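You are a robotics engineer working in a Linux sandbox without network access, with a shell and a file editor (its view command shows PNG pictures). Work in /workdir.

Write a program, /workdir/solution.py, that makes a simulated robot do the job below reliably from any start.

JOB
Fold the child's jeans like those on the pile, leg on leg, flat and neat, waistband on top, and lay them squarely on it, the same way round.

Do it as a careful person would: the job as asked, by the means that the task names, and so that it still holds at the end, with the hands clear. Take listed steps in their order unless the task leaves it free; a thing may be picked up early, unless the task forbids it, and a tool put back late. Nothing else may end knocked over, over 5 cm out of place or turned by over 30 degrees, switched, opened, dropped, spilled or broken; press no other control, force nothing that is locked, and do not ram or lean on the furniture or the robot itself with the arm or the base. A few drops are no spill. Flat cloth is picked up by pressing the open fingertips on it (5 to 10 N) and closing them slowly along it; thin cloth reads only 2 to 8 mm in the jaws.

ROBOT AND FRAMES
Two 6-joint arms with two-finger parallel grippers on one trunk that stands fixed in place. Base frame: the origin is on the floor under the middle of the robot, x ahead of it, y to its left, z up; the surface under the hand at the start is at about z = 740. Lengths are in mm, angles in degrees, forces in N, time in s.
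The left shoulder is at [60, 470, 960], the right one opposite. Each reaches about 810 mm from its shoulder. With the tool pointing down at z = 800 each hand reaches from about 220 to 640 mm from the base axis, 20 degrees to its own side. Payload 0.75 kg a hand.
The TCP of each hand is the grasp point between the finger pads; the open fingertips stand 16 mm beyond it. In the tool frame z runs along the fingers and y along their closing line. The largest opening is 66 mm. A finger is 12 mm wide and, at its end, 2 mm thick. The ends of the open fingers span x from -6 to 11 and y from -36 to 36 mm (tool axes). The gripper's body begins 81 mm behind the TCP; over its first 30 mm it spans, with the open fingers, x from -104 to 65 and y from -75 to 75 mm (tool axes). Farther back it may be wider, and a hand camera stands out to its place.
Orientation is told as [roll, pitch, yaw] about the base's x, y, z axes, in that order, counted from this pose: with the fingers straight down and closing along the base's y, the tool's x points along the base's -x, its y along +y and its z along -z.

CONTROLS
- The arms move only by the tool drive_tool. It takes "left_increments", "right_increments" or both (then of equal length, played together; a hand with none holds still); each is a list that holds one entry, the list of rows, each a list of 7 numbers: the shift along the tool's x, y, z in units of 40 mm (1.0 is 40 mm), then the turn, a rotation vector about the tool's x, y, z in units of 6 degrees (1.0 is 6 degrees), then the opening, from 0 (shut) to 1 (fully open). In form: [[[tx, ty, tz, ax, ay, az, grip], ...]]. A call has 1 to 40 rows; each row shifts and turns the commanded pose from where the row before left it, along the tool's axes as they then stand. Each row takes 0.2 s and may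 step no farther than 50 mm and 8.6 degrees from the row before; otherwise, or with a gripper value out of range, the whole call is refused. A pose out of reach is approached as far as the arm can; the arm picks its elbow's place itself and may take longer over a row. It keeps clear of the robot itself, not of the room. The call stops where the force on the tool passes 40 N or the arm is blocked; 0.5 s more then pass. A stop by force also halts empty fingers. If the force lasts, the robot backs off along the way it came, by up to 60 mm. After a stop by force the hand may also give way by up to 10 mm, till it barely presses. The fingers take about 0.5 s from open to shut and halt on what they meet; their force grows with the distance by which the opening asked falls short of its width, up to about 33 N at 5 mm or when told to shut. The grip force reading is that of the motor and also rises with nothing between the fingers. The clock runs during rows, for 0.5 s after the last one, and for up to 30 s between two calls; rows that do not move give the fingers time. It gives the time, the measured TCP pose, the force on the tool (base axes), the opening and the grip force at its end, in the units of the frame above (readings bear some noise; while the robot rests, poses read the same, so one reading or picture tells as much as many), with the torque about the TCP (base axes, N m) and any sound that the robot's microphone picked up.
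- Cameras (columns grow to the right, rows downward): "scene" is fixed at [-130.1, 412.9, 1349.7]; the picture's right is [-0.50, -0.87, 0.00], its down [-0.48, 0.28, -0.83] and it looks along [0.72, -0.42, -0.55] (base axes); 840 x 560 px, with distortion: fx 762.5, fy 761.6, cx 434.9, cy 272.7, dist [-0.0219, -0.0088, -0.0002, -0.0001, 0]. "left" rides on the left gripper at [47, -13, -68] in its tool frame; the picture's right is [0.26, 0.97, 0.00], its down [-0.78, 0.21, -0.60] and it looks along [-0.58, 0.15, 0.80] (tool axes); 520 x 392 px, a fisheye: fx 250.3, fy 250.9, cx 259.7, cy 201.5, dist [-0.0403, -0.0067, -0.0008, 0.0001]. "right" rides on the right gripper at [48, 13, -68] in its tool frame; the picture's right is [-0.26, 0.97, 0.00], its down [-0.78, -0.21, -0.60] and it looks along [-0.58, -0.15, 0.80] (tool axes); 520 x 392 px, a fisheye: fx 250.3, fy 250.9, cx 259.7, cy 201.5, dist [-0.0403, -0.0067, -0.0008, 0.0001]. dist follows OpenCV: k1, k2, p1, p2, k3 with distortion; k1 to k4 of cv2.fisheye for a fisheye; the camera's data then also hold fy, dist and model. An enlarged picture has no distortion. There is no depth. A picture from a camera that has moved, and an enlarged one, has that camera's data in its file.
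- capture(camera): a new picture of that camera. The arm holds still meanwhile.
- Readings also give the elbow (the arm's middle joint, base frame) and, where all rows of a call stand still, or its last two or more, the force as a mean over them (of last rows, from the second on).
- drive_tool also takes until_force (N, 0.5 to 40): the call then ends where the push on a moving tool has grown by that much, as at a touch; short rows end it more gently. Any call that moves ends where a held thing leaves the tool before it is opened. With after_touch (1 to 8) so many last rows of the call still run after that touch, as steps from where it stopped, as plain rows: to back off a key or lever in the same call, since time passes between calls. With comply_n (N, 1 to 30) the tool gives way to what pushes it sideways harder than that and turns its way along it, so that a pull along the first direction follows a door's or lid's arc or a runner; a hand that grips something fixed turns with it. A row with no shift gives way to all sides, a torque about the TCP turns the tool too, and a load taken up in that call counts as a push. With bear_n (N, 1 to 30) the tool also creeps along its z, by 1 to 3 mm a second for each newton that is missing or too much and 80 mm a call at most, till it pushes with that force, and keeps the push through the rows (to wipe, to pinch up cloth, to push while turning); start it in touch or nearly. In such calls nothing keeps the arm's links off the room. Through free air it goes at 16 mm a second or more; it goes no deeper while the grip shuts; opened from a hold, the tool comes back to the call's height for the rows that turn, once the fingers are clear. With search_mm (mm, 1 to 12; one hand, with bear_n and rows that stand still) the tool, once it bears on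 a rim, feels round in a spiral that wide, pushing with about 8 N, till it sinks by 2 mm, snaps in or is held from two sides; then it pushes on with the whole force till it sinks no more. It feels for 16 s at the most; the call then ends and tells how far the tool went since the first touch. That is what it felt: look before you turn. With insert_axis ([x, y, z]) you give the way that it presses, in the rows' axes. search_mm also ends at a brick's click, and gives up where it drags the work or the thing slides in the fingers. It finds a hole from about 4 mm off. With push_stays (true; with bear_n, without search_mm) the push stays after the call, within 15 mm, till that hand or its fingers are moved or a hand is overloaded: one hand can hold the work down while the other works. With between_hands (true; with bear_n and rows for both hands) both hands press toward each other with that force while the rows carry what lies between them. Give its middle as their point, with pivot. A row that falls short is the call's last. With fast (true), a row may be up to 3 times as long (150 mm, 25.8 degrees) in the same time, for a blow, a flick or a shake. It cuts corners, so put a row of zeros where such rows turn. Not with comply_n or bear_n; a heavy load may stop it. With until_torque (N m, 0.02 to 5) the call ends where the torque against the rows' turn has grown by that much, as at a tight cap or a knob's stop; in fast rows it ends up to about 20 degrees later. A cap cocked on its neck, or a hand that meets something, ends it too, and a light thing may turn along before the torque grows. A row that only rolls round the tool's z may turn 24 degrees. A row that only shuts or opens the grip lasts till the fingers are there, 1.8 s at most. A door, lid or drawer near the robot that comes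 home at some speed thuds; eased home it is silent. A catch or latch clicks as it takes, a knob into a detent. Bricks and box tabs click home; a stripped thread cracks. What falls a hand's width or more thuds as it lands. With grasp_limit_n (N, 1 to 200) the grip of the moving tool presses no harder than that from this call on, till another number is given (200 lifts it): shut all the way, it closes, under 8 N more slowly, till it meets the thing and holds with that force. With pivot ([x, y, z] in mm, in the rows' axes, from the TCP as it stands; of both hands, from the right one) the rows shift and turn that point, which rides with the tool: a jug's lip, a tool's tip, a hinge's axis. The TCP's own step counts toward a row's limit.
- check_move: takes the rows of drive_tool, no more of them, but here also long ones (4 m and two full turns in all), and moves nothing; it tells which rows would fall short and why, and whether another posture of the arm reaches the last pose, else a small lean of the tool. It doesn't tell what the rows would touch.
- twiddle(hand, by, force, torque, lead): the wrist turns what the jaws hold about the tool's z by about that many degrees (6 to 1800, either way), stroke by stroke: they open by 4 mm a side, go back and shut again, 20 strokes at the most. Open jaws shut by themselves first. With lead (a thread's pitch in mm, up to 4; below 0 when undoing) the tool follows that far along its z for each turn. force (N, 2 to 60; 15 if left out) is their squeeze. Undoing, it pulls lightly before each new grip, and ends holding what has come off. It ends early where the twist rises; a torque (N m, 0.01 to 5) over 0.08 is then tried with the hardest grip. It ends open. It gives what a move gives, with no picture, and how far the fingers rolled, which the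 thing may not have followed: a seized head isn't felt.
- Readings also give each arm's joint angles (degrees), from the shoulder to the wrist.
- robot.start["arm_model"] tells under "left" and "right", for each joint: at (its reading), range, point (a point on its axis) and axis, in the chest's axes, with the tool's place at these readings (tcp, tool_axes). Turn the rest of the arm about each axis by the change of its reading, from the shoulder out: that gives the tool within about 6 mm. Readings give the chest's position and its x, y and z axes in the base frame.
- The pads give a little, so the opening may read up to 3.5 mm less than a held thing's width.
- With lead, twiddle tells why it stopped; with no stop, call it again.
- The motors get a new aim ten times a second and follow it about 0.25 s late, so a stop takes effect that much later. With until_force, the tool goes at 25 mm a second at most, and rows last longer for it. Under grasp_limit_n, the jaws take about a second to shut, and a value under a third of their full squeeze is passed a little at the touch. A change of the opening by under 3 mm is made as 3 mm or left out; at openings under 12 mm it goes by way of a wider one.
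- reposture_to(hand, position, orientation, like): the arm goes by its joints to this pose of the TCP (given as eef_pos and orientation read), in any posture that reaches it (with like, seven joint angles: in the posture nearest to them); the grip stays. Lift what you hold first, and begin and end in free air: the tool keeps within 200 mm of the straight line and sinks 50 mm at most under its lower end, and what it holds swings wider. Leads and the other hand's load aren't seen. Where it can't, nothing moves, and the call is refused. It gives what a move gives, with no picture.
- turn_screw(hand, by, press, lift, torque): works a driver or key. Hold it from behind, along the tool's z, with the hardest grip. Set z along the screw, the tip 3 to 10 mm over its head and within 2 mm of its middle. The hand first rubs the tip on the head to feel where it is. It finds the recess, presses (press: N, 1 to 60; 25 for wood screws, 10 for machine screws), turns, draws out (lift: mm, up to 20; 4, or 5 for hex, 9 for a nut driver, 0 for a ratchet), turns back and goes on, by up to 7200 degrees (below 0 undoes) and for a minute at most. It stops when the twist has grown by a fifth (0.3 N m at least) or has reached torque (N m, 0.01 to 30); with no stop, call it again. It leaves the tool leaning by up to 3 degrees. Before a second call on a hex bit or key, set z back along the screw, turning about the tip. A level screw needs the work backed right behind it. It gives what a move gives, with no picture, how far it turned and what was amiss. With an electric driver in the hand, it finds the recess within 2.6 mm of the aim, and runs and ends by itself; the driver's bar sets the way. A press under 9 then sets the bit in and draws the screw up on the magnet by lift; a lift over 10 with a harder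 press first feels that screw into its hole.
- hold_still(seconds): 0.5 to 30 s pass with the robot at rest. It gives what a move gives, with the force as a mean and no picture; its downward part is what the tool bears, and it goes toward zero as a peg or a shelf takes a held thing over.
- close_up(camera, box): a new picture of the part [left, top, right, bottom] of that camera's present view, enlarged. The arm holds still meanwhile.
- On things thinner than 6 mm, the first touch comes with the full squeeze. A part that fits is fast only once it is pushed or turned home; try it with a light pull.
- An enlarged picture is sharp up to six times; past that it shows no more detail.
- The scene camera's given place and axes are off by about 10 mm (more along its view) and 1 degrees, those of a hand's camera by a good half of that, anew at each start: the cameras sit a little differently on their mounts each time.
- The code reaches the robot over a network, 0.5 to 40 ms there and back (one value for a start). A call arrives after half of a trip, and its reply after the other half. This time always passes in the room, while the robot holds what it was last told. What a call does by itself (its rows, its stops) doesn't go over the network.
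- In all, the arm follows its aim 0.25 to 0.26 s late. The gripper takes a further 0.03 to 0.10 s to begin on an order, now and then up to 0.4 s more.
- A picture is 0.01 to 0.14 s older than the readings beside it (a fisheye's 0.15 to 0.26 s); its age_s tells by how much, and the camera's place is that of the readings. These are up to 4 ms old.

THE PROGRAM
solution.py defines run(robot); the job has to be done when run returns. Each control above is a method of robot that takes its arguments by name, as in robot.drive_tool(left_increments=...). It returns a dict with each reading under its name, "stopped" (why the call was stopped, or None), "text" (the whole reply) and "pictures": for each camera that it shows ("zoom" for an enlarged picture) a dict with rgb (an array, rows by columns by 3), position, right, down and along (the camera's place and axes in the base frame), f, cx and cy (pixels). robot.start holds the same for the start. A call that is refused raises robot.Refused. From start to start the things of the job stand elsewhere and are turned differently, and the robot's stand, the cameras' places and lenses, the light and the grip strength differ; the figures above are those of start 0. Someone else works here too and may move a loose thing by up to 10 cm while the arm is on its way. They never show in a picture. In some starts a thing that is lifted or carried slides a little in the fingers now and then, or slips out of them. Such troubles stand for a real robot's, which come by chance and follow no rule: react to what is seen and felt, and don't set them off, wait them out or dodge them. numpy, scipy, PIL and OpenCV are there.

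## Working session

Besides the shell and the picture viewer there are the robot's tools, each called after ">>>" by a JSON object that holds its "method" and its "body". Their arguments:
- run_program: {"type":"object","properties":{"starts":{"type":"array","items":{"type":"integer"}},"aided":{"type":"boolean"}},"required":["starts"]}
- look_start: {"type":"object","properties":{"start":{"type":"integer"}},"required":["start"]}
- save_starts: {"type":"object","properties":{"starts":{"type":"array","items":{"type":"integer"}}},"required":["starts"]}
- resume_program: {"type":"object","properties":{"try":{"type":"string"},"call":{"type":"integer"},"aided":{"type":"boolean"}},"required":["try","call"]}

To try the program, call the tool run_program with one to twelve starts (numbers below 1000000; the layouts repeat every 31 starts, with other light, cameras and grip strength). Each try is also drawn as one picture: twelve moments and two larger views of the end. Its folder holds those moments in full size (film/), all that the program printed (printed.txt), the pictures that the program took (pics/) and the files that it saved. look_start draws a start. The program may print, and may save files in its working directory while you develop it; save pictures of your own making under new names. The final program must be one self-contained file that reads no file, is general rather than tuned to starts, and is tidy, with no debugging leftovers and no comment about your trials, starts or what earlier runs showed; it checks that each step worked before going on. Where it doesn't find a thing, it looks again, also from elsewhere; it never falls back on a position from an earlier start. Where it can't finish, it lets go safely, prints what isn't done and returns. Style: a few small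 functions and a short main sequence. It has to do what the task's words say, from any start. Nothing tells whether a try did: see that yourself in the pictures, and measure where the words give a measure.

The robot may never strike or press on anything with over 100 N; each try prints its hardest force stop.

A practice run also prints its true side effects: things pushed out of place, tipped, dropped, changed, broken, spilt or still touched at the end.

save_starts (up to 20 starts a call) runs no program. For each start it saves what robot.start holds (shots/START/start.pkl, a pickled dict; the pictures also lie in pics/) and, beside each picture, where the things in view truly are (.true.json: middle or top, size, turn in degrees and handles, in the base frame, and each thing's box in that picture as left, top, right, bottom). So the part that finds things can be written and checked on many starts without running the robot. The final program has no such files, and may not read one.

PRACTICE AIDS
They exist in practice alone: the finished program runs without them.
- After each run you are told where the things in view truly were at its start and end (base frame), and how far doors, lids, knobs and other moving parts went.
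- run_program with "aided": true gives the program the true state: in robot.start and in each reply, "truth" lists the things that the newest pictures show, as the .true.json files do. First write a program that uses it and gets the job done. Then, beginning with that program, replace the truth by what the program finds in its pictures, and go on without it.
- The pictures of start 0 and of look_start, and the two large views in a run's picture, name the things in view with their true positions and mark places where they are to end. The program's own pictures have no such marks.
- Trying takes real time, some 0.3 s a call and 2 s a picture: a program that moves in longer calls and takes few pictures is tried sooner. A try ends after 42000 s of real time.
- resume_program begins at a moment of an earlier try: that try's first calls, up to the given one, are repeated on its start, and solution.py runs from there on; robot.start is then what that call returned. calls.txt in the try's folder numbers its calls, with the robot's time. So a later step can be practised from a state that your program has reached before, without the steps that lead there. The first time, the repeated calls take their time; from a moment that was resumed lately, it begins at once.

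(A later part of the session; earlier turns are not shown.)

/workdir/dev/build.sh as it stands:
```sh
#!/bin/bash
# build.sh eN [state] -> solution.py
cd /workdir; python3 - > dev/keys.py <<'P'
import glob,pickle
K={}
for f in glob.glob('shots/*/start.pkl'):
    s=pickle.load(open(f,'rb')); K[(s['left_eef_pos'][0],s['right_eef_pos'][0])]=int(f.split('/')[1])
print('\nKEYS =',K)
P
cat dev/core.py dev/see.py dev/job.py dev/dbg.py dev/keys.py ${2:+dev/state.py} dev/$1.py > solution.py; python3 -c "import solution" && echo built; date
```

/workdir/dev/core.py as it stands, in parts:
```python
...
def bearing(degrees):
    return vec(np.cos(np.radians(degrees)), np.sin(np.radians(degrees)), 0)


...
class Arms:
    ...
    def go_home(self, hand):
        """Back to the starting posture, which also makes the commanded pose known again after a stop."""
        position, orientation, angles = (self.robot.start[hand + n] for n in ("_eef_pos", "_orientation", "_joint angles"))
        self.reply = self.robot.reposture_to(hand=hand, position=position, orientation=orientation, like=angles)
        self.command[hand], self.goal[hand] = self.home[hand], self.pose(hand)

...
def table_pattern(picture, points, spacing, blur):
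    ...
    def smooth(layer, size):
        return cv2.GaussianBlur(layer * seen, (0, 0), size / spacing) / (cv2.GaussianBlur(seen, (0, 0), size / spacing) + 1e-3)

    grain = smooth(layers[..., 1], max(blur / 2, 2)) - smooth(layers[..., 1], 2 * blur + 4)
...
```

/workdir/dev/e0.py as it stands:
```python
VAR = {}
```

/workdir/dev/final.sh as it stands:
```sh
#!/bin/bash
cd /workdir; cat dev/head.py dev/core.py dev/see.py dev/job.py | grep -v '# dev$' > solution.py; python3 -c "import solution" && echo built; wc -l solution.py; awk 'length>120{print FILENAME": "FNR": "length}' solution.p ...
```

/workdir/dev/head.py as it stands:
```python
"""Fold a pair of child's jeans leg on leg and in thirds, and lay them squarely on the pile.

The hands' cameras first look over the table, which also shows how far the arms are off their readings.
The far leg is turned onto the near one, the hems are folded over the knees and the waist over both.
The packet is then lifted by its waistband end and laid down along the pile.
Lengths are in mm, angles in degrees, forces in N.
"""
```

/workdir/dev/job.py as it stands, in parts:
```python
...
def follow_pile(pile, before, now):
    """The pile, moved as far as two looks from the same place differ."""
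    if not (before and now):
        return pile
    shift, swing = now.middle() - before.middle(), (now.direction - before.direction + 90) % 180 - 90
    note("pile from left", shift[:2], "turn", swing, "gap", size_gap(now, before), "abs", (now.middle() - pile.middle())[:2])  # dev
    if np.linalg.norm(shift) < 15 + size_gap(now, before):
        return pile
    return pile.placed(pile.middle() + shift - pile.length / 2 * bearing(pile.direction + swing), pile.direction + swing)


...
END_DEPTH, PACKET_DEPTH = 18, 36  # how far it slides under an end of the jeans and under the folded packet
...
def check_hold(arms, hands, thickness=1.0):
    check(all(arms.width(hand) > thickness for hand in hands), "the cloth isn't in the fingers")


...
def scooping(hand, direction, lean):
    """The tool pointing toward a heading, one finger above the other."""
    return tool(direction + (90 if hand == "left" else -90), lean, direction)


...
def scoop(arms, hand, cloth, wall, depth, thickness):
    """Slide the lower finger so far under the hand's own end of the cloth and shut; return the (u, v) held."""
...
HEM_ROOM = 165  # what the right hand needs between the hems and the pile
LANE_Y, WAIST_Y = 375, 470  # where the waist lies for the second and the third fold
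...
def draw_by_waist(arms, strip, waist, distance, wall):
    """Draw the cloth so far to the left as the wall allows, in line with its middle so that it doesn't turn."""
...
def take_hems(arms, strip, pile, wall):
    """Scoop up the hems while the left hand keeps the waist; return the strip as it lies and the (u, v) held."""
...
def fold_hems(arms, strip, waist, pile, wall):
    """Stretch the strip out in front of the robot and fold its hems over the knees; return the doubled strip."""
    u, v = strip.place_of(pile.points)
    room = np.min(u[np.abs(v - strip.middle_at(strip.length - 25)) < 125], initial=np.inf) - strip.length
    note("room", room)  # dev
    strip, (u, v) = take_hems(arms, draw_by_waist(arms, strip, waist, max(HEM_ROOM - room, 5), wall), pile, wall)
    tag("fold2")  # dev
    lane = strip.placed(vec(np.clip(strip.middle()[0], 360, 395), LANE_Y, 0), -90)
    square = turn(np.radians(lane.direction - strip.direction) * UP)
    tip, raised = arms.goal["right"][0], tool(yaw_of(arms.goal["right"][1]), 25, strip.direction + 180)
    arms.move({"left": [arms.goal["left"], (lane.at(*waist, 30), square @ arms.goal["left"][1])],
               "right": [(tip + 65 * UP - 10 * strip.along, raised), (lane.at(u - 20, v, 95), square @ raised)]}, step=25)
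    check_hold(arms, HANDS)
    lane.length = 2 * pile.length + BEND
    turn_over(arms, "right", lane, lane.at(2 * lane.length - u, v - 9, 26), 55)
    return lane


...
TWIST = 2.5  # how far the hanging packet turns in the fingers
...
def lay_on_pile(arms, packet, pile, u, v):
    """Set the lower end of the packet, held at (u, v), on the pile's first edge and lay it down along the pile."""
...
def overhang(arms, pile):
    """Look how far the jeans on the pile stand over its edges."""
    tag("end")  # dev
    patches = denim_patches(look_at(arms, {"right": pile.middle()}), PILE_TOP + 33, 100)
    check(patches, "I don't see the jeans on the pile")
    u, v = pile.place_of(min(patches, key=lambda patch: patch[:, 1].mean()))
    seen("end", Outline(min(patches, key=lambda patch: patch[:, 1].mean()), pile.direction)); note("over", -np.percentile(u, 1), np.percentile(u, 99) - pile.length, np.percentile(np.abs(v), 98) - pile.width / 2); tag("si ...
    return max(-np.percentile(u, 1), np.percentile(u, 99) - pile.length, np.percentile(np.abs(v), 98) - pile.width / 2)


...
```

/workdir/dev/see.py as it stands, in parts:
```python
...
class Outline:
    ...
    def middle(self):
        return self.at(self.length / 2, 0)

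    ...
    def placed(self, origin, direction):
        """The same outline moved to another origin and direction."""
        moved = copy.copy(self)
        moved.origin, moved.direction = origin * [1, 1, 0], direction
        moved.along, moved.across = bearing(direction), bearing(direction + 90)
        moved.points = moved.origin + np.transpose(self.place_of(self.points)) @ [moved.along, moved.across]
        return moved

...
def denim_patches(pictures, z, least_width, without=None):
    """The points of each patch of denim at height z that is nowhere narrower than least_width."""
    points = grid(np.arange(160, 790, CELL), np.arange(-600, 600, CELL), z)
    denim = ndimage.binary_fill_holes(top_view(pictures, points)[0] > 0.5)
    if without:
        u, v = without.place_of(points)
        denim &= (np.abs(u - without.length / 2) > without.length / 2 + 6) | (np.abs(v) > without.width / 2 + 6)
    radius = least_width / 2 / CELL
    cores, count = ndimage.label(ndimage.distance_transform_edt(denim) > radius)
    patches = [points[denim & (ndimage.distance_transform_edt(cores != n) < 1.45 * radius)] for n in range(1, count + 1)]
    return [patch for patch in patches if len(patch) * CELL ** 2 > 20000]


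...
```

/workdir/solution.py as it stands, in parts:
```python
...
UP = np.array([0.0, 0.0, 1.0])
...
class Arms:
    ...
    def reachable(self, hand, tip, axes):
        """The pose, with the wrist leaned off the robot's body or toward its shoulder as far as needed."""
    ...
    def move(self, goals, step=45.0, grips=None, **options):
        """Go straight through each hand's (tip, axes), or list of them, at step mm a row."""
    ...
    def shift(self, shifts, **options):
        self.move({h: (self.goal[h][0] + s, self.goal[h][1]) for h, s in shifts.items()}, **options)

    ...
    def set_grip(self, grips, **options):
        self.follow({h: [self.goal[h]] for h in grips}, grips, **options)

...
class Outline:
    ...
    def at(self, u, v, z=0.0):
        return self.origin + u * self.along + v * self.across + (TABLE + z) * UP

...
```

```bash
cd /workdir/dev; python3 - <<'P'
def edit(f,pairs):
    s=open(f).read()
    for a,b in pairs:
        assert a in s,a
        s=s.replace(a,b)
    open(f,'w').write(s)
edit('core.py',[('''        position, orientation, angles = (self.robot.start[hand + n] for n in ("_eef_pos", "_orientation", "_joint angles"))
        self.reply = self.robot.reposture_to(hand=hand, position=position, orientation=orientation, like=angles)
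''','''        place, tilt, angles = (self.robot.start[hand + name] for name in ("_eef_pos", "_orientation", "_joint angles"))
        self.reply = self.robot.reposture_to(hand=hand, position=place, orientation=tilt, like=angles)
'''),('''        return cv2.GaussianBlur(layer * seen, (0, 0), size / spacing) / (cv2.GaussianBlur(seen, (0, 0), size / spacing) + 1e-3)
''','''        total, weight = (cv2.GaussianBlur(part, (0, 0), size / spacing) for part in (layer * seen, seen))
        return total / (weight + 1e-3)
''')])
edit('see.py',[('''    patches = [points[denim & (ndimage.distance_transform_edt(cores != n) < 1.45 * radius)] for n in range(1, count + 1)]
''','''    patches = [points[denim & (ndimage.distance_transform_edt(cores != n + 1) < 1.45 * radius)] for n in range(count)]
''')])
edit('job.py',[('''    return pile.placed(pile.middle() + shift - pile.length / 2 * bearing(pile.direction + swing), pile.direction + swing)
''','''    direction = pile.direction + swing
    return pile.placed(pile.middle() + shift - pile.length / 2 * bearing(direction), direction)
'''),('''    strip, (u, v) = take_hems(arms, draw_by_waist(arms, strip, waist, max(HEM_ROOM - room, 5), wall), pile, wall)
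''','''    strip = draw_by_waist(arms, strip, waist, max(HEM_ROOM - room, 5), wall)
    strip, (u, v) = take_hems(arms, strip, pile, wall)
'''),('''    return max(-np.percentile(u, 1), np.percentile(u, 99) - pile.length, np.percentile(np.abs(v), 98) - pile.width / 2)
''','''    first, last = np.percentile(u, [1, 99])
    return max(-first, last - pile.length, np.percentile(np.abs(v), 98) - pile.width / 2)
''')])
P
./final.sh; sed -n 495,925p ../solution.py
```

```text
built
922 solution.py
solution.py: 817: 122
solution.py: 878: 123
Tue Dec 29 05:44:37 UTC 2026
    return np.sum(near & (layers[..., 0] < 0.5)) / (np.sum(near) + 1)


# ---------------------------------------------------------------- looking

# Fingertip place, yaw and lean of the views from which the cameras are checked against each other.
SURVEY = {"left": [(400, 330, 1020, 0, -25), (380, 200, 1020, 0, -30), (340, 300, 900, -50, 0),
                   (500, 400, 900, -90, 0), (540, 250, 870, 60, 0), (520, 330, 850, 0, 15)],
          "right": [(400, -385, 1030, 0, -25), (320, -120, 975, 0, -15), (330, -150, 900, 50, 0),
                    (480, -230, 900, 90, 0), (470, -120, 900, -60, 0), (540, -150, 870, 0, 20)]}
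WATCHING = vec(400, -70, 1050), tool(-85, 42, -85)  # from here the left hand sees the pile


def look_from(arms, poses):
    arms.move({h: [pose, pose] for h, pose in poses.items()})
    return [arms.picture(h) for h in poses]


def look_at(arms, spots):
    """Two pictures by each hand from as steeply above its spot as it can reach."""
    pictures = []
    for swing in (-20, 20):
        poses = {}
        for hand, spot in spots.items():
            yaw = heading(arms.from_shoulder(hand, spot)) + swing
            for lean in range(24, -30, -3):
                poses[hand] = vec(*spot[:2], 1010) - (75 - 3.5 * lean) * bearing(yaw), tool(yaw, -lean, yaw)
                if arms.stretch(hand, *poses[hand]) < 560:
                    break
        pictures += look_from(arms, poses)
    return pictures


def survey(arms, aside):
    """Look over the whole table and measure how far the arms are off their readings; find pile, jeans and wall."""
    pictures = [arms.picture(h) for h in HANDS]
    for views in zip(*SURVEY.values()):
        pictures += look_from(arms, {h: arms.reachable(h, vec(x, y + aside, z), tool(yaw + aside / 3, lean))
                                     for h, (x, y, z, yaw, lean) in zip(HANDS, views)})
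    errors, misfit = calibrate(pictures)
    check(np.median(misfit) < 0.15, "the pictures of the table don't agree")
    arms.correct(errors)
    pile = look_at_pile(arms, find_pile(pictures))
    beside_pile = [picture for picture in pictures if picture["position"][1] > pile.middle()[1] + 80]
    return pile, find_jeans(beside_pile, pile, -90), find_wall(pictures)


def look_at_pile(arms, guess):
    """The pile from above, with u running toward its waistband."""
    pictures = look_at(arms, {"right": guess.middle()})
    pile = find_pile(pictures)
    return Outline(pile.points, pile.direction - 180) if waistband_mark(pictures, pile) < 0.4 else pile


def look_at_jeans(arms, guess, pile):
    """Look at the jeans where they ought to lie, and again where they do if that is elsewhere."""
    for _ in range(3):
        middle = guess.middle()
        if guess.length > 1.5 * pile.length:
            spots = {"left": guess.at(0.2 * guess.length, 0), "right": guess.at(0.8 * guess.length, 0)}
        else:
            spots = {"right": middle}
            arms.move({"left": (vec(400, max(middle[1], 0) + 250, 970), tool(-90))})
        guess = find_jeans(look_at(arms, spots), pile, guess.direction)
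        if np.linalg.norm(guess.middle() - middle) < 70:
            return guess
    raise Trouble("the jeans don't stay where I look for them")


def look_at_free_end(arms, strip, pile):
    """The strip whose waist the left hand holds, placed by where the right hand sees its other end."""
    found = find_jeans(look_at(arms, {"right": strip.at(strip.length - 95, 0)}), pile, strip.direction)
    placed = strip.placed(found.at(found.length - strip.length, (strip.width - found.width) / 2), found.direction)
    check(abs(strip.place_of(placed.origin)[0]) < 60, "the strip isn't as long as it should be")
    return placed


def watch_pile(arms):
    """The pile as the left hand sees it from the side, which serves only to tell changes; None if it doesn't."""
    pictures = look_from(arms, {"left": WATCHING})
    with suppress(Trouble):
        return find_pile(pictures)


def follow_pile(pile, before, now):
    """The pile, moved as far as two looks from the same place differ."""
    if not (before and now):
        return pile
    shift, swing = now.middle() - before.middle(), (now.direction - before.direction + 90) % 180 - 90
    if np.linalg.norm(shift) < 15 + size_gap(now, before):
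        return pile
    direction = pile.direction + swing
    return pile.placed(pile.middle() + shift - pile.length / 2 * bearing(direction), direction)


# ---------------------------------------------------------------- gripping

SCOOP_LEAN = 59  # flat enough for the lower fingertip to slide along the table
END_DEPTH, PACKET_DEPTH = 18, 36  # how far it slides under an end of the jeans and under the folded packet


def edge_miss(picture, cloth, edge, outward, limit):
    """How far beyond the expected point a close picture shows the cloth's edge, with its dark openings."""
    out, side, _ = np.moveaxis(grid(np.arange(-30, 31), np.arange(-3, 4), 0), -1, 0)
    points = edge + out[..., None] * bearing(outward) + side[..., None] * bearing(outward + 90)
    denim, light, _ = sample(picture, points)[0].mean(axis=1).T
    miss = np.sum((denim > 0.5) | (light < np.log(0.22 * picture["wood"][0]))) - 30.5
    check(abs(miss) < limit and bare_share(picture, cloth) < 0.2, "the jeans aren't where I saw them")
    return miss


def touch_down(arms, aims, force):
    """Lower each hand over its aim, step by step, till a fingertip presses on the table."""
    for step in range(14):
        shifts = {}
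        for hand, aim in aims.items():
            (tip, axes), missing = arms.pose(hand), force - arms.reply[hand + "_wrist_force"][2]
            height = tip[2] - HALF_OPENING * abs(axes[2, 1]) - TABLE
            if step < 2:
                shifts[hand] = (aim - tip) * [1, 1, 0] + ((16, 5)[step] - height) * UP
            elif height > 12 or missing > 0:
                shifts[hand] = -max(height - 5, 1.2 + 0.5 * missing) * UP
        if not shifts:
            return
        arms.shift(shifts, step=12)
    raise Trouble("the fingers don't get down to the table")


def check_hold(arms, hands, thickness=1.0):
    check(all(arms.width(hand) > thickness for hand in hands), "the cloth isn't in the fingers")


def pinch_pose(arms, hand, spot, outward):
    """The open hand with its inner fingertip on a spot, leaning sideways as far as reach needs; None if it can't."""
    tip = spot + HALF_OPENING * bearing(outward)
    yaw = outward - 90 * np.sign(arms.from_shoulder(hand, tip) @ bearing(outward - 90))
    for lean in range(0, 43):
        if arms.stretch(hand, tip, tool(yaw, lean, yaw)) < MOST_STRETCH:
            return tip, tool(yaw, lean, yaw)
    return None


def pinch(arms, cloth, spots):
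    """Pinch the cloth's edge at each hand's (spot, outward heading); return where the inner fingertips held it."""
    hover = {h: pinch_pose(arms, h, spot + 32 * UP, outward) for h, (spot, outward) in spots.items()}
    check(all(hover.values()), "the jeans are out of reach")
    arms.move({h: [(tip + 50 * UP, axes), (tip, axes), (tip, axes)] for h, (tip, axes) in hover.items()})
    aims = {}
    for hand, (spot, outward) in spots.items():
        edge = spot + cloth.to_edge(spot, outward) * bearing(outward) + 6 * UP
        aims[hand] = hover[hand][0] + edge_miss(arms.picture(hand), cloth, edge, outward, 13) * bearing(outward)
    touch_down(arms, aims, 8)
    held = {h: arms.pose(h)[0] - HALF_OPENING * bearing(outward) for h, (_, outward) in spots.items()}
    paths = {h: [(arms.goal[h][0] - inward * bearing(outward), arms.goal[h][1]) for inward in np.linspace(12, 45, 11)]
             for h, (_, outward) in spots.items()}
    arms.follow(paths, {h: 0.0 for h in spots}, grasp_limit_n=25)
    check_hold(arms, spots)
    return held


def scooping(hand, direction, lean):
    """The tool pointing toward a heading, one finger above the other."""
    return tool(direction + (90 if hand == "left" else -90), lean, direction)


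def scoop_heading(hand, edge, inward, wall):
    """The heading nearest to inward that keeps the hand off the robot's body and the wrist off the wall."""
    for direction in inward + np.arange(0, 50, 2) * (-1 if hand == "left" else 1):
        axes = scooping(hand, direction, SCOOP_LEAN)
        wrist, camera = edge - WRIST_TO_TIP * axes[:, 2], edge + axes @ vec(65, 0, -100)
        if min(wrist[0] - 55, camera[0]) > 190 and wrist[1] < wall - 25:
            return direction
    raise Trouble("there is no room for the hand at the end of the jeans")


def scoop(arms, hand, cloth, wall, depth, thickness):
    """Slide the lower finger so far under the hand's own end of the cloth and shut; return the (u, v) held."""
    u, outward = (25, cloth.direction + 180) if hand == "left" else (cloth.length - 25, cloth.direction)
    inside = cloth.at(u, cloth.middle_at(u)) - 35 * bearing(outward)
    edge = inside + cloth.to_edge(inside, outward) * bearing(outward)
    direction = scoop_heading(hand, edge, outward + 180, wall)
    axes, ahead = scooping(hand, direction, SCOOP_LEAN), bearing(direction)
    sideways = (ahead @ cloth.across) * cloth.across
    edge -= (depth + 25) * sideways
    above = HALF_OPENING * axes[:, 1] * np.sign(axes[2, 1])
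    ready = edge - 14 * ahead + above + 22 * UP
    approach = [(ready + 90 * UP, scooping(hand, direction, 35)), (ready + 40 * UP, axes), (ready, axes), (ready, axes)]
    arms.move({hand: approach})
    miss = edge_miss(arms.picture(hand), cloth, edge - 22 * cloth.across + 2 * UP, direction + 180, 27)
    touch_down(arms, {hand: edge - (miss + 8) * ahead + above}, 6)
    tip = arms.goal[hand][0] + 0.3 * (arms.reply[hand + "_wrist_force"][2] - 4) * UP
    gap = (edge + above - arms.pose(hand)[0]) @ ahead - miss + 8
    arms.move({hand: [(tip + gap * ahead, axes), (tip + (gap + depth) * ahead + 3 * UP, axes)]}, step=7)
    arms.set_grip({hand: 0.0}, grasp_limit_n=33)
    if arms.width(hand) < thickness:
        arms.set_grip({hand: 1.0})
        arms.move({hand: approach[::-1]}, step=15)
        raise Trouble("the fingers didn't get round all the layers")
    return cloth.place_of(arms.pose(hand)[0] + miss * ahead - 25 * sideways)


def let_go(arms, hands):
    arms.set_grip({h: 1.0 for h in hands})
    arms.move({h: arms.reachable(h, arms.goal[h][0] + 90 * UP, arms.goal[h][1]) for h in hands}, step=30)


def back_off(arms, hands):
    """Set down whatever these hands hold, let go and bring them back up."""
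    for hand in hands:
        with suppress(Trouble, arms.robot.Refused):
            if arms.grip[hand] < 1 < arms.width(hand):
                arms.shift({hand: (TABLE + 25 - arms.pose(hand)[0][2]) * UP}, step=15, until_force=15)
    with suppress(Trouble, arms.robot.Refused):
        let_go(arms, hands)
    for hand in hands:
        with suppress(arms.robot.Refused):
            arms.go_home(hand)


# ---------------------------------------------------------------- folding

HEM_ROOM = 165  # what the right hand needs between the hems and the pile
LANE_Y, WAIST_Y = 375, 470  # where the waist lies for the second and the third fold
BEND = 26  # the length of cloth that the fold at the waist takes up


def far_corner(jeans):
    return jeans.points[np.argmax(jeans.points @ bearing(jeans.direction + 45))]


def make_room(arms, jeans, pile, wall):
    """Draw the open jeans off a pile that leaves no room for the hand at their far hem; return jeans and pile."""
    gap = np.linalg.norm(pile.points - far_corner(jeans), axis=1).min()
    if gap > 40:
        return jeans, pile
    jeans = draw_by_waist(arms, jeans, scoop(arms, "left", jeans, wall, END_DEPTH, 0.5), 75 - gap, wall)
    let_go(arms, ["left"])
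    pile = look_at_pile(arms, pile)
    return look_at_jeans(arms, jeans, pile), pile


def pinch_far_leg(arms, jeans):
    """Pinch the far leg at its hip and its hem's corner; return the points held and the slants of the pinches."""
    across = jeans.direction + 90
    hip = jeans.at(85, jeans.to_edge(jeans.at(85, 0), across) - 25)
    corner = far_corner(jeans) - 29 * bearing(across - 45) + TABLE * UP
    spots, slants = {}, {}
    for hand, spot, choices in (("left", hip, range(18, 70, 5)), ("right", corner, range(-45, -75, -5))):
        slants[hand] = next((s for s in choices if pinch_pose(arms, hand, spot + 32 * UP, across + s)), choices[0])
        spots[hand] = spot, across + slants[hand]
    return pinch(arms, jeans, spots), slants


def fold_leg_on_leg(arms, jeans):
    """Turn the far leg over onto the near one; return where the strip ought to lie."""
    held, slants = pinch_far_leg(arms, jeans)
    paths = {h: [] for h in HANDS}
    for hand in HANDS:
        (u, v), axes = jeans.place_of(held[hand]), arms.goal[hand][1]
        upright = turn_between(axes, tool(yaw_of(axes)))
        for share in np.arange(1, 17) / 16:
            side, rise = np.cos(np.pi * share), np.sin(np.pi * share)
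            if hand == "left":
                height = 0.92 * v * rise + 6 + 19 * share ** 2
                tip = jeans.at(u + 8 * rise - 4 * share, v * side + 16 * share, height)
            else:
                height = np.interp(side, [-1, -0.45, 0, 0.55, 0.9, 1], [20, 70, 120, 100, 45, 6])
                tip = jeans.at(u - 8 * rise + 2 * share, v * side - 6 * share, height)
            swing = np.radians(-2 * slants[hand]) * np.clip((share - 0.15) / 0.65, 0, 1)
            paths[hand].append(arms.reachable(hand, tip, turn(swing * UP) @ turn(0.45 * share * upright) @ axes))
    arms.follow(paths)
    arms.settle({h: path[-1] for h, path in paths.items()})
    check_hold(arms, HANDS)
    let_go(arms, HANDS)
    return jeans.placed(jeans.at(0, -jeans.width / 4), jeans.direction)


def turn_over(arms, hand, cloth, end, height):
    """Carry the end that a hand holds in an arc to a point, mirroring the tool's yaw as the cloth turns; let go."""
    start, axes = arms.goal[hand]
    swing = turn_between(axes, tool(2 * (cloth.direction + 90) - yaw_of(axes)))
    path = []
    for share in np.linspace(0, 1, int(np.linalg.norm(end - start) / 21))[1:]:
        tip = start + (end - start) * (1 - np.cos(np.pi * share)) / 2 + height * np.sin(np.pi * share) * UP
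        path.append(arms.reachable(hand, tip, turn(swing * min(1, 1.3 * share)) @ axes))
    arms.follow({hand: path})
    arms.settle({hand: path[-1]})
    check_hold(arms, [hand])
    let_go(arms, [hand])


def draw_by_waist(arms, strip, waist, distance, wall):
    """Draw the cloth so far to the left as the wall allows, in line with its middle so that it doesn't turn."""
    tip, axes = arms.goal["left"]
    line, upright = strip.at(*waist) - strip.at(290, -10), tool(yaw_of(axes))
    pull = line * min(distance, wall - 65 - tip[1]) / line[1]
    arms.move({"left": [(tip + 3 * UP, upright), (tip + 3 * UP + pull, upright)]}, step=20)
    check_hold(arms, ["left"])
    return strip.placed(strip.origin + pull, strip.direction)


def take_hems(arms, strip, pile, wall):
    """Scoop up the hems while the left hand keeps the waist; return the strip as it lies and the (u, v) held."""
    for tries_left in (2, 1, 0):
        try:
            strip = look_at_free_end(arms, strip, pile)
            return strip, scoop(arms, "right", strip, wall, END_DEPTH, 2.5)
        except Trouble as trouble:
            check(tries_left, trouble)
            back_off(arms, ["right"])


def fold_hems(arms, strip, waist, pile, wall):
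    """Stretch the strip out in front of the robot and fold its hems over the knees; return the doubled strip."""
    u, v = strip.place_of(pile.points)
    room = np.min(u[np.abs(v - strip.middle_at(strip.length - 25)) < 125], initial=np.inf) - strip.length
    strip = draw_by_waist(arms, strip, waist, max(HEM_ROOM - room, 5), wall)
    strip, (u, v) = take_hems(arms, strip, pile, wall)
    lane = strip.placed(vec(np.clip(strip.middle()[0], 360, 395), LANE_Y, 0), -90)
    square = turn(np.radians(lane.direction - strip.direction) * UP)
    tip, raised = arms.goal["right"][0], tool(yaw_of(arms.goal["right"][1]), 25, strip.direction + 180)
    arms.move({"left": [arms.goal["left"], (lane.at(*waist, 30), square @ arms.goal["left"][1])],
               "right": [(tip + 65 * UP - 10 * strip.along, raised), (lane.at(u - 20, v, 95), square @ raised)]}, step=25)
    check_hold(arms, HANDS)
    lane.length = 2 * pile.length + BEND
    turn_over(arms, "right", lane, lane.at(2 * lane.length - u, v - 9, 26), 55)
    return lane


def fold_waist(arms, strip, waist, pile, wall):
    """Draw the doubled strip clear of the pile and lay its waistband on the fold of the hems."""
    u, v = waist
    strip = draw_by_waist(arms, strip, waist, max(WAIST_Y - u - arms.goal["left"][0][1], 0), wall)
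    strip = look_at_free_end(arms, strip, pile)
    arms.move({"right": (vec(400, -230, 1000), tool(20))})
    turn_over(arms, "left", strip, strip.at(strip.length - u + 2, v - 1, 38), 135)
    return pile.placed(strip.at(strip.length - pile.length, 0), strip.direction)


def fold_in_thirds(arms, strip, pile, wall):
    """Fold the hems over the knees, unless that is done, and the waist over both; return where that ought to lie."""
    waist = scoop(arms, "left", strip, wall, END_DEPTH, 3.0)
    if strip.length > 2.45 * pile.length:
        strip = fold_hems(arms, strip, waist, pile, wall)
    return fold_waist(arms, strip, waist, pile, wall)


# ---------------------------------------------------------------- laying it on the pile

TWIST = 2.5  # how far the hanging packet turns in the fingers


def lift_packet(arms, packet, pile, wall):
    """Take the packet by its waistband end and let it hang in front of the pile; return the (u, v) held."""
    u, v = scoop(arms, "right", packet, wall, PACKET_DEPTH, 10)
    tip, inward, high = arms.pose("right")[0], packet.direction + 180, PILE_TOP + u + 30
    before_pile = vec(min(pile.origin[0], 290), pile.origin[1], high)
    way = [(tip + 50 * UP + 20 * packet.along, scooping("right", inward, 50)),
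           (tip + 140 * UP + 80 * packet.along, scooping("right", inward, 30)),
           (tip * [1, 1, 0] + 170 * packet.along + high * UP, scooping("right", inward + 30, 0)),
           (before_pile, scooping("right", max(pile.direction, 0) + 180, 0))]
    arms.move({"right": [arms.reachable("right", *pose) for pose in way],
               "left": [arms.goal["left"]] * 2 + [(vec(400, 120, 1000), tool(-85, 20, -85)), WATCHING]}, step=28)
    check_hold(arms, ["right"], 8)
    return u, v


def lay_on_pile(arms, packet, pile, u, v):
    """Set the lower end of the packet, held at (u, v), on the pile's first edge and lay it down along the pile."""
    pile = pile.placed(pile.origin, pile.direction - TWIST)
    top, near, back = PILE_TOP - TABLE, (pile.length - packet.length) / 2 + 3, pile.direction + 180
    last_axes = arms.reachable("right", pile.at(near + u, v, top + 28), scooping("right", back, 45))[1]
    reach = u - np.interp(-last_axes[:, 2] @ pile.along, [0, 0.5], [17, 6])  # an upright hand takes up more cloth
    path = [arms.reachable("right", pile.at(near + reach * np.sin(angle), v, top + 28 + (u - 38) * np.cos(angle)),
                           scooping("right", back, np.degrees(angle) / 2)) for angle in np.linspace(0, np.pi / 2, 15)]
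    arms.move({"right": (path[0][0] + 40 * UP, path[0][1])}, step=25)
    arms.move({"right": path[0]}, step=20)
    arms.follow({"right": path[1:]})
    arms.settle({"right": path[-1]})
    check_hold(arms, ["right"], 8)
    arms.shift({"right": 10 * UP}, step=4, grips={"right": 0.6})
    tip = arms.goal["right"][0]
    arms.move({"right": [arms.reachable("right", tip + 45 * pile.along + 30 * UP, scooping("right", back, 25)),
                         arms.reachable("right", tip + 65 * pile.along + 100 * UP, scooping("right", back, 10))]}, step=15)
    arms.set_grip({"right": 1.0})


def overhang(arms, pile):
    """Look how far the jeans on the pile stand over its edges."""
    patches = denim_patches(look_at(arms, {"right": pile.middle()}), PILE_TOP + 33, 100)
    check(patches, "I don't see the jeans on the pile")
    u, v = pile.place_of(min(patches, key=lambda patch: patch[:, 1].mean()))
    first, last = np.percentile(u, [1, 99])
    return max(-first, last - pile.length, np.percentile(np.abs(v), 98) - pile.width / 2)


# ---------------------------------------------------------------- the job

def fold_and_stack(arms, aside):
    """Look how far the jeans are folded and do the rest; return how far they stand over the pile's edges."""
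    pile, jeans, wall = survey(arms, aside)
    if legs_apart(jeans):
        jeans, pile = make_room(arms, jeans, pile, wall)
        jeans = fold_leg_on_leg(arms, jeans)
    jeans = look_at_jeans(arms, jeans, pile)
    check(jeans.width < 1.3 * pile.width, "the jeans don't lie leg on leg")
    if jeans.length > 1.5 * pile.length:
        jeans = fold_in_thirds(arms, jeans, pile, wall)
    pile, watched = look_at_pile(arms, pile), watch_pile(arms)
    jeans = look_at_jeans(arms, jeans, pile)
    check(size_gap(jeans, pile) < 50, "the folded jeans aren't the size of those on the pile")
    held = lift_packet(arms, jeans, pile, wall)
    pile = follow_pile(pile, watched, watch_pile(arms))
    lay_on_pile(arms, jeans, pile, *held)
    return overhang(arms, pile)


def run(robot):
    arms = Arms(robot)
    for aside in (0, 25, -25, 12, -12):
        try:
            over = fold_and_stack(arms, aside)
            print("Done" if over < 25 else f"Not done: the jeans stand {over:.0f} mm over the pile's edge")
            return
        except (Trouble, robot.Refused, ValueError) as trouble:
            print("Trouble:", trouble)
            back_off(arms, HANDS)
    print("Not done: the jeans aren't folded and on the pile")
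```

```bash
cd /workdir/dev; python3 - <<'P'
def edit(f,pairs):
    s=open(f).read()
    for a,b in pairs:
        assert a in s,a
        s=s.replace(a,b)
    open(f,'w').write(s)
edit('job.py',[('''    if gap > 40:
''','''    if gap > 50:
'''),('''    jeans = draw_by_waist(arms, jeans, scoop(arms, "left", jeans, wall, END_DEPTH, 0.5), 75 - gap, wall)
''','''    waist = scoop(arms, "left", jeans, wall, END_DEPTH, 0.5)
    jeans = draw_by_waist(arms, jeans, waist, 80 - gap, wall - 115)  # the hand has to fit behind the waist again
'''),('pull = line * min(distance, wall - 65 - tip[1]) / line[1]','pull = line * max(min(distance, wall - 65 - tip[1]), 0) / line[1]'),
('max(WAIST_Y - u - arms.goal["left"][0][1], 0), wall)','WAIST_Y - u - arms.goal["left"][0][1], wall)'),
('''    arms.move({"left": [arms.goal["left"], (lane.at(*waist, 30), square @ arms.goal["left"][1])],
               "right": [(tip + 65 * UP - 10 * strip.along, raised), (lane.at(u - 20, v, 95), square @ raised)]}, step=25)
''','''    left_way = [arms.goal["left"], (lane.at(*waist, 30), square @ arms.goal["left"][1])]
    right_way = [(tip + 65 * UP - 10 * strip.along, raised), (lane.at(u - 20, v, 95), square @ raised)]
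    arms.move({"left": left_way, "right": right_way}, step=25)
'''),
('''    tip = arms.goal["right"][0]
    arms.move({"right": [arms.reachable("right", tip + 45 * pile.along + 30 * UP, scooping("right", back, 25)),
                         arms.reachable("right", tip + 65 * pile.along + 100 * UP, scooping("right", back, 10))]}, step=15)
    arms.set_grip({"right": 1.0})
''','''

def slide_out(arms, pile):
    """Open the right hand and draw its lower finger out from under the jeans on the pile."""
    arms.shift({"right": 10 * UP}, step=4, grips={"right": 0.6})
    tip, back = arms.goal["right"][0], pile.direction + 180
    way = [arms.reachable("right", tip + out * pile.along + up * UP, scooping("right", back, lean))
           for out, up, lean in ((45, 30, 25), (65, 100, 10))]
    arms.move({"right": way}, step=15)
    arms.set_grip({"right": 1.0})
'''),
('''    check_hold(arms, ["right"], 8)
    arms.shift({"right": 10 * UP}, step=4, grips={"right": 0.6})
''','''    check_hold(arms, ["right"], 8)
'''),
('''    lay_on_pile(arms, jeans, pile, *held)
''','''    lay_on_pile(arms, jeans, pile, *held)
    slide_out(arms, pile)
''')])
P
sed -i 's/^VAR = {}$/VAR = {}/' e0.py; ./build.sh e0; python3 mock.py 2>&1 | grep -v scooped | cut -c1-150; ./final.sh; grep -n "def slide_out" -B6 -A10 ../solution.py; grep -nE "tag\(|note\(|seen\(|SAVE|dev" ../solution.py
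cat > judge.py <<'P'
# judge.py < reply text : true end points in the pile's frame against those of a good fold
import sys,re,numpy as np
REF=np.array([(9,-3),(-20,-84),(-22,-78),(118,-14),(103,-32),(110,83)])
t=sys.stdin.read()
for blk in re.split(r'(?m)^(?=start \d+:)',t):
    m=re.match(r'start (\d+)',blk)
    if not m: continue
    e=[l for l in blk.split('\n') if l.startswith('truly, at the end')][0]
    P=[np.array(eval(x)) for x in re.findall(r'\[[-\d., ]+\]',e)[:6]]
    p=re.search(r'folded jeans middle \[([-\d.]+), ([-\d.]+), 7[78]\d\.0\], turned ([-\d.]+)',e); c=np.array([float(p[1]),float(p[2])]); a=np.radians(float(p[3])+90)
    Q=np.array([[(q[:2]-c)@[np.cos(a),np.sin(a)],(q[:2]-c)@[-np.sin(a),np.cos(a)]] for q in P])
    print(m[1],Q.round().astype(int).tolist(),'worst',round(np.abs(Q-REF).max()))
P
```

```text
built
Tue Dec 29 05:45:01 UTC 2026
20 (458, -351, 12) t t=130.0 [('pinch1', 'r', ['J2=68'], [696, -164, 759])]
27 (440, -350, 7) t t=130.2 []
11 (557, -367, -10) t t=148.2 []
0 (424, -385, 0) t t=128.0 []
1 (611, -384, -25) t t=127.6 []
4 (432, -312, 27) t t=130.4 []
8 (351, -308, 12) t t=129.0 []
9 (400, -358, -20) t t=128.4 []
12 (478, -403, 22) t t=130.6 []
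14 (496, -405, -28) t t=129.0 [('pinch1', 'r', ['J2=68'], [705, -187, 759])]
15 (557, -367, -10) t t=128.6 [('pinch1', 'l', ['J2=68'], [727, 345, 759])]
26 (378, -348, 16) t t=129.8 []
29 (377, -412, -1) t t=128.2 []
30 (455, -378, 28) t t=129.4 []
21 (365, -355, 7) t t=129.0 []
built
930 solution.py
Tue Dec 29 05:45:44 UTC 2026
873-    arms.move({"right": path[0]}, step=20)
874-    arms.follow({"right": path[1:]})
875-    arms.settle({"right": path[-1]})
876-    check_hold(arms, ["right"], 8)
877-
878-
879:def slide_out(arms, pile):
880-    """Open the right hand and draw its lower finger out from under the jeans on the pile."""
881-    arms.shift({"right": 10 * UP}, step=4, grips={"right": 0.6})
882-    tip, back = arms.goal["right"][0], pile.direction + 180
883-    way = [arms.reachable("right", tip + out * pile.along + up * UP, scooping("right", back, lean))
884-           for out, up, lean in ((45, 30, 25), (65, 100, 10))]
885-    arms.move({"right": way}, step=15)
886-    arms.set_grip({"right": 1.0})
887-
888-
889-def overhang(arms, pile):
```

>>> {"method": "run_program", "body": {"starts": [1000,1001,1002,1003,1004,1005,1006,1007,1008,1009,1010,1011]}}

```text
start 1000: the program ran to its end; ended at 149 s after 112 calls; force stops 0; side effects: none; picture: runs/024_start1000/film.png
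truly, at the start (base frame, mm): small jeans middle [400.0, 178.0, 744.0], its own corners (two of the hem, then the upper outer ends) [[253.0, -162.0, 749.0], [626.0, -116.0, 749.0], [487.0, 516.0, 748.0], [238.0, 484.0, 751.0]], the middle of its top edge [361.0, 501.0, 742.0], 100% lying open; folded jeans middle [351.0, -308.0, 779.0], turned -78.0 degrees; folded jeans middle [343.0, -316.0, 753.0], turned -81.0 degrees; pitcher middle [703.0, 560.0, 825.0], turned -99.0 degrees
truly, at the end (base frame, mm): small jeans middle [354.0, -314.0, 806.0], its own corners (two of the hem, then the upper outer ends) [[339.0, -398.0, 819.0], [335.0, -403.0, 801.0], [463.0, -299.0, 825.0], [451.0, -319.0, 834.0]], the middle of its top edge [432.0, -205.0, 819.0], 25% lying open; folded jeans middle [351.0, -308.0, 779.0], turned -78.0 degrees; folded jeans middle [343.0, -316.0, 753.0], turned -81.0 degrees
Done

start 1001: the program ran to its end; ended at 149 s after 114 calls; force stops 0; side effects: none; picture: runs/024_start1001/film.png
truly, at the start (base frame, mm): small jeans middle [418.0, 76.0, 745.0], its own corners (two of the hem, then the upper outer ends) [[245.0, -251.0, 749.0], [618.0, -237.0, 749.0], [532.0, 404.0, 748.0], [282.0, 394.0, 751.0]], the middle of its top edge [406.0, 400.0, 742.0], 100% lying open; folded jeans middle [400.0, -358.0, 779.0], turned -110.0 degrees; folded jeans middle [394.0, -365.0, 753.0], turned -112.0 degrees; pitcher middle [753.0, 510.0, 825.0], turned -99.0 degrees
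truly, at the end (base frame, mm): small jeans middle [402.0, -366.0, 806.0], its own corners (two of the hem, then the upper outer ends) [[347.0, -434.0, 822.0], [347.0, -424.0, 798.0], [499.0, -412.0, 823.0], [478.0, -429.0, 836.0]], the middle of its top edge [526.0, -324.0, 821.0], 25% lying open; folded jeans middle [400.0, -358.0, 779.0], turned -110.0 degrees; folded jeans middle [394.0, -365.0, 753.0], turned -112.0 degrees
Done

start 1002: the program ran to its end; ended at 212 s after 159 calls; force stops 0; side effects: none; picture: runs/024_start1002/film.png
truly, at the start (base frame, mm): small jeans middle [461.0, 131.0, 744.0], its own corners (two of the hem, then the upper outer ends) [[303.0, -204.0, 749.0], [677.0, -171.0, 749.0], [559.0, 466.0, 748.0], [309.0, 443.0, 751.0]], the middle of its top edge [432.0, 455.0, 742.0], 100% lying open
truly, at the end (base frame, mm): small jeans middle [503.0, -346.0, 806.0], its own corners (two of the hem, then the upper outer ends) [[460.0, -427.0, 819.0], [455.0, -419.0, 799.0], [616.0, -378.0, 823.0], [598.0, -386.0, 841.0]], the middle of its top edge [625.0, -274.0, 815.0], 24% lying open; folded jeans middle [502.0, -327.0, 779.0], turned -96.0 degrees; folded jeans middle [498.0, -333.0, 753.0], turned -99.0 degrees; soap bar middle [812.0, -460.0, 754.0], turned -88.0 degrees
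Trouble: the jeans aren't where I saw them
Done

start 1003: the program ran to its end; ended at 148 s after 112 calls; force stops 0; side effects: none; picture: runs/024_start1003/film.png
truly, at the start (base frame, mm): small jeans middle [516.0, 76.0, 744.0], its own corners (two of the hem, then the upper outer ends) [[307.0, -230.0, 749.0], [681.0, -256.0, 749.0], [665.0, 391.0, 748.0], [414.0, 408.0, 751.0]], the middle of its top edge [538.0, 400.0, 742.0], 100% lying open; folded jeans middle [465.0, -392.0, 779.0], turned -92.0 degrees; folded jeans middle [461.0, -397.0, 753.0], turned -94.0 degrees
truly, at the end (base frame, mm): small jeans middle [477.0, -396.0, 806.0], its own corners (two of the hem, then the upper outer ends) [[436.0, -484.0, 818.0], [428.0, -471.0, 800.0], [590.0, -416.0, 823.0], [576.0, -425.0, 839.0]], the middle of its top edge [589.0, -310.0, 815.0], 24% lying open; folded jeans middle [465.0, -392.0, 779.0], turned -92.0 degrees; folded jeans middle [461.0, -397.0, 753.0], turned -94.0 degrees
Done

start 1004: the program ran to its end; ended at 151 s after 111 calls; force stops 0; side effects: none; picture: runs/024_start1004/film.png
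truly, at the start (base frame, mm): small jeans middle [408.0, 134.0, 744.0], its own corners (two of the hem, then the upper outer ends) [[180.0, -159.0, 749.0], [553.0, -207.0, 749.0], [576.0, 439.0, 748.0], [327.0, 471.0, 751.0]], the middle of its top edge [449.0, 456.0, 742.0], 100% lying open; folded jeans middle [478.0, -403.0, 779.0], turned -68.0 degrees; pitcher middle [753.0, 510.0, 825.0], turned -99.0 degrees
truly, at the end (base frame, mm): small jeans middle [491.0, -407.0, 806.0], its own corners (two of the hem, then the upper outer ends) [[491.0, -499.0, 819.0], [489.0, -493.0, 800.0], [598.0, -368.0, 824.0], [587.0, -396.0, 836.0]], the middle of its top edge [551.0, -287.0, 819.0], 25% lying open; folded jeans middle [478.0, -403.0, 779.0], turned -68.0 degrees; folded jeans middle [473.0, -412.0, 753.0], turned -71.0 degrees; soap bar middle [762.0, -510.0, 754.0], turned -88.0 degrees
Done

start 1005: the program ran to its end; ended at 150 s after 112 calls; force stops 0; side effects: none; picture: runs/024_start1005/film.png
truly, at the start (base frame, mm): small jeans middle [499.0, 120.0, 744.0], its own corners (two of the hem, then the upper outer ends) [[321.0, -205.0, 749.0], [697.0, -193.0, 749.0], [616.0, 448.0, 748.0], [365.0, 440.0, 751.0]], the middle of its top edge [489.0, 445.0, 742.0], 100% lying open; folded jeans middle [577.0, -377.0, 779.0], turned -84.0 degrees
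truly, at the end (base frame, mm): small jeans middle [589.0, -382.0, 805.0], its own corners (two of the hem, then the upper outer ends) [[574.0, -477.0, 821.0], [566.0, -461.0, 799.0], [704.0, -376.0, 823.0], [694.0, -386.0, 838.0]], the middle of its top edge [683.0, -271.0, 814.0], 26% lying open; folded jeans middle [577.0, -377.0, 779.0], turned -84.0 degrees; folded jeans middle [569.0, -382.0, 753.0], turned -86.0 degrees; soap bar middle [862.0, -510.0, 754.0], turned -88.0 degrees
Done

start 1006: the program ran to its end; ended at 146 s after 110 calls; force stops 0; side effects: none; picture: runs/024_start1006/film.png
truly, at the start (base frame, mm): small jeans middle [505.0, 129.0, 744.0], its own corners (two of the hem, then the upper outer ends) [[341.0, -203.0, 749.0], [715.0, -176.0, 749.0], [609.0, 462.0, 748.0], [358.0, 443.0, 751.0]], the middle of its top edge [482.0, 453.0, 742.0], 100% lying open
truly, at the end (base frame, mm): small jeans middle [495.0, -414.0, 806.0], its own corners (two of the hem, then the upper outer ends) [[430.0, -481.0, 820.0], [428.0, -467.0, 803.0], [597.0, -469.0, 827.0], [580.0, -472.0, 842.0]], the middle of its top edge [631.0, -376.0, 817.0], 25% lying open; folded jeans middle [496.0, -405.0, 779.0], turned -118.0 degrees; folded jeans middle [489.0, -410.0, 753.0], turned -120.0 degrees
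Done

start 1007: the program ran to its end; ended at 148 s after 112 calls; force stops 0; side effects: none; picture: runs/024_start1007/film.png
truly, at the start (base frame, mm): small jeans middle [555.0, 94.0, 744.0], its own corners (two of the hem, then the upper outer ends) [[332.0, -202.0, 749.0], [705.0, -245.0, 749.0], [718.0, 402.0, 748.0], [468.0, 430.0, 751.0]], the middle of its top edge [591.0, 417.0, 742.0], 100% lying open
truly, at the end (base frame, mm): small jeans middle [552.0, -358.0, 806.0], its own corners (two of the hem, then the upper outer ends) [[525.0, -448.0, 817.0], [516.0, -430.0, 802.0], [664.0, -371.0, 821.0], [654.0, -392.0, 833.0]], the middle of its top edge [662.0, -274.0, 819.0], 25% lying open; folded jeans middle [544.0, -358.0, 779.0], turned -91.0 degrees; folded jeans middle [542.0, -361.0, 753.0], turned -94.0 degrees
Done

start 1008: the program ran to its end; ended at 151 s after 112 calls; force stops 0; side effects: none; picture: runs/024_start1008/film.png
truly, at the start (base frame, mm): small jeans middle [410.0, 99.0, 744.0], its own corners (two of the hem, then the upper outer ends) [[281.0, -248.0, 749.0], [651.0, -183.0, 749.0], [480.0, 441.0, 748.0], [232.0, 396.0, 751.0]], the middle of its top edge [354.0, 419.0, 742.0], 100% lying open; pitcher middle [753.0, 510.0, 825.0], turned -99.0 degrees; folded jeans middle [479.0, -337.0, 779.0], turned -91.0 degrees
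truly, at the end (base frame, mm): small jeans middle [481.0, -341.0, 806.0], its own corners (two of the hem, then the upper outer ends) [[446.0, -415.0, 818.0], [436.0, -420.0, 804.0], [589.0, -372.0, 826.0], [575.0, -374.0, 840.0]], the middle of its top edge [593.0, -261.0, 812.0], 24% lying open; folded jeans middle [479.0, -337.0, 779.0], turned -91.0 degrees; folded jeans middle [476.0, -341.0, 753.0], turned -94.0 degrees; soap bar middle [762.0, -510.0, 754.0], turned -88.0 degrees
Done

start 1009: the program ran to its end; ended at 150 s after 110 calls; force stops 0; side effects: none; picture: runs/024_start1009/film.png
truly, at the start (base frame, mm): small jeans middle [452.0, 111.0, 744.0], its own corners (two of the hem, then the upper outer ends) [[264.0, -208.0, 749.0], [639.0, -209.0, 749.0], [580.0, 435.0, 748.0], [329.0, 435.0, 751.0]], the middle of its top edge [453.0, 436.0, 742.0], 100% lying open
truly, at the end (base frame, mm): small jeans middle [540.0, -414.0, 806.0], its own corners (two of the hem, then the upper outer ends) [[489.0, -482.0, 823.0], [485.0, -481.0, 807.0], [645.0, -451.0, 827.0], [626.0, -457.0, 839.0]], the middle of its top edge [659.0, -347.0, 817.0], 24% lying open; folded jeans middle [538.0, -404.0, 779.0], turned -105.0 degrees; folded jeans middle [533.0, -411.0, 753.0], turned -107.0 degrees; soap bar middle [812.0, -510.0, 754.0], turned -88.0 degrees
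Done

start 1010: the program ran to its end; ended at 173 s after 132 calls; force stops 0; side effects: none; picture: runs/024_start1010/film.png
truly, at the start (base frame, mm): small jeans middle [414.0, 101.0, 744.0], its own corners (two of the hem, then the upper outer ends) [[188.0, -193.0, 749.0], [560.0, -239.0, 749.0], [580.0, 407.0, 748.0], [331.0, 438.0, 751.0]], the middle of its top edge [454.0, 424.0, 742.0], 100% lying open; pitcher middle [753.0, 510.0, 825.0], turned -99.0 degrees
truly, at the end (base frame, mm): small jeans middle [514.0, -406.0, 806.0], its own corners (two of the hem, then the upper outer ends) [[521.0, -500.0, 822.0], [514.0, -497.0, 798.0], [611.0, -356.0, 824.0], [608.0, -384.0, 835.0]], the middle of its top edge [559.0, -281.0, 820.0], 25% lying open; folded jeans middle [500.0, -401.0, 779.0], turned -62.0 degrees; folded jeans middle [496.0, -410.0, 753.0], turned -64.0 degrees; soap bar middle [762.0, -510.0, 754.0], turned -88.0 degrees
Done

start 1011: the program ran to its end; ended at 152 s after 114 calls; force stops 0; side effects: none; picture: runs/024_start1011/film.png
truly, at the start (base frame, mm): small jeans middle [439.0, 87.0, 744.0], its own corners (two of the hem, then the upper outer ends) [[245.0, -228.0, 749.0], [620.0, -236.0, 749.0], [573.0, 409.0, 748.0], [322.0, 414.0, 751.0]], the middle of its top edge [446.0, 412.0, 742.0], 100% lying open; pitcher middle [753.0, 510.0, 825.0], turned -99.0 degrees; folded jeans middle [444.0, -378.0, 779.0], turned -82.0 degrees
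truly, at the end (base frame, mm): small jeans middle [452.0, -384.0, 806.0], its own corners (two of the hem, then the upper outer ends) [[435.0, -469.0, 822.0], [427.0, -464.0, 802.0], [559.0, -395.0, 823.0], [544.0, -404.0, 838.0]], the middle of its top edge [545.0, -288.0, 817.0], 24% lying open; folded jeans middle [444.0, -378.0, 779.0], turned -82.0 degrees; folded jeans middle [436.0, -383.0, 753.0], turned -85.0 degrees; soap bar middle [762.0, -510.0, 754.0], turned -88.0 degrees
Done
```

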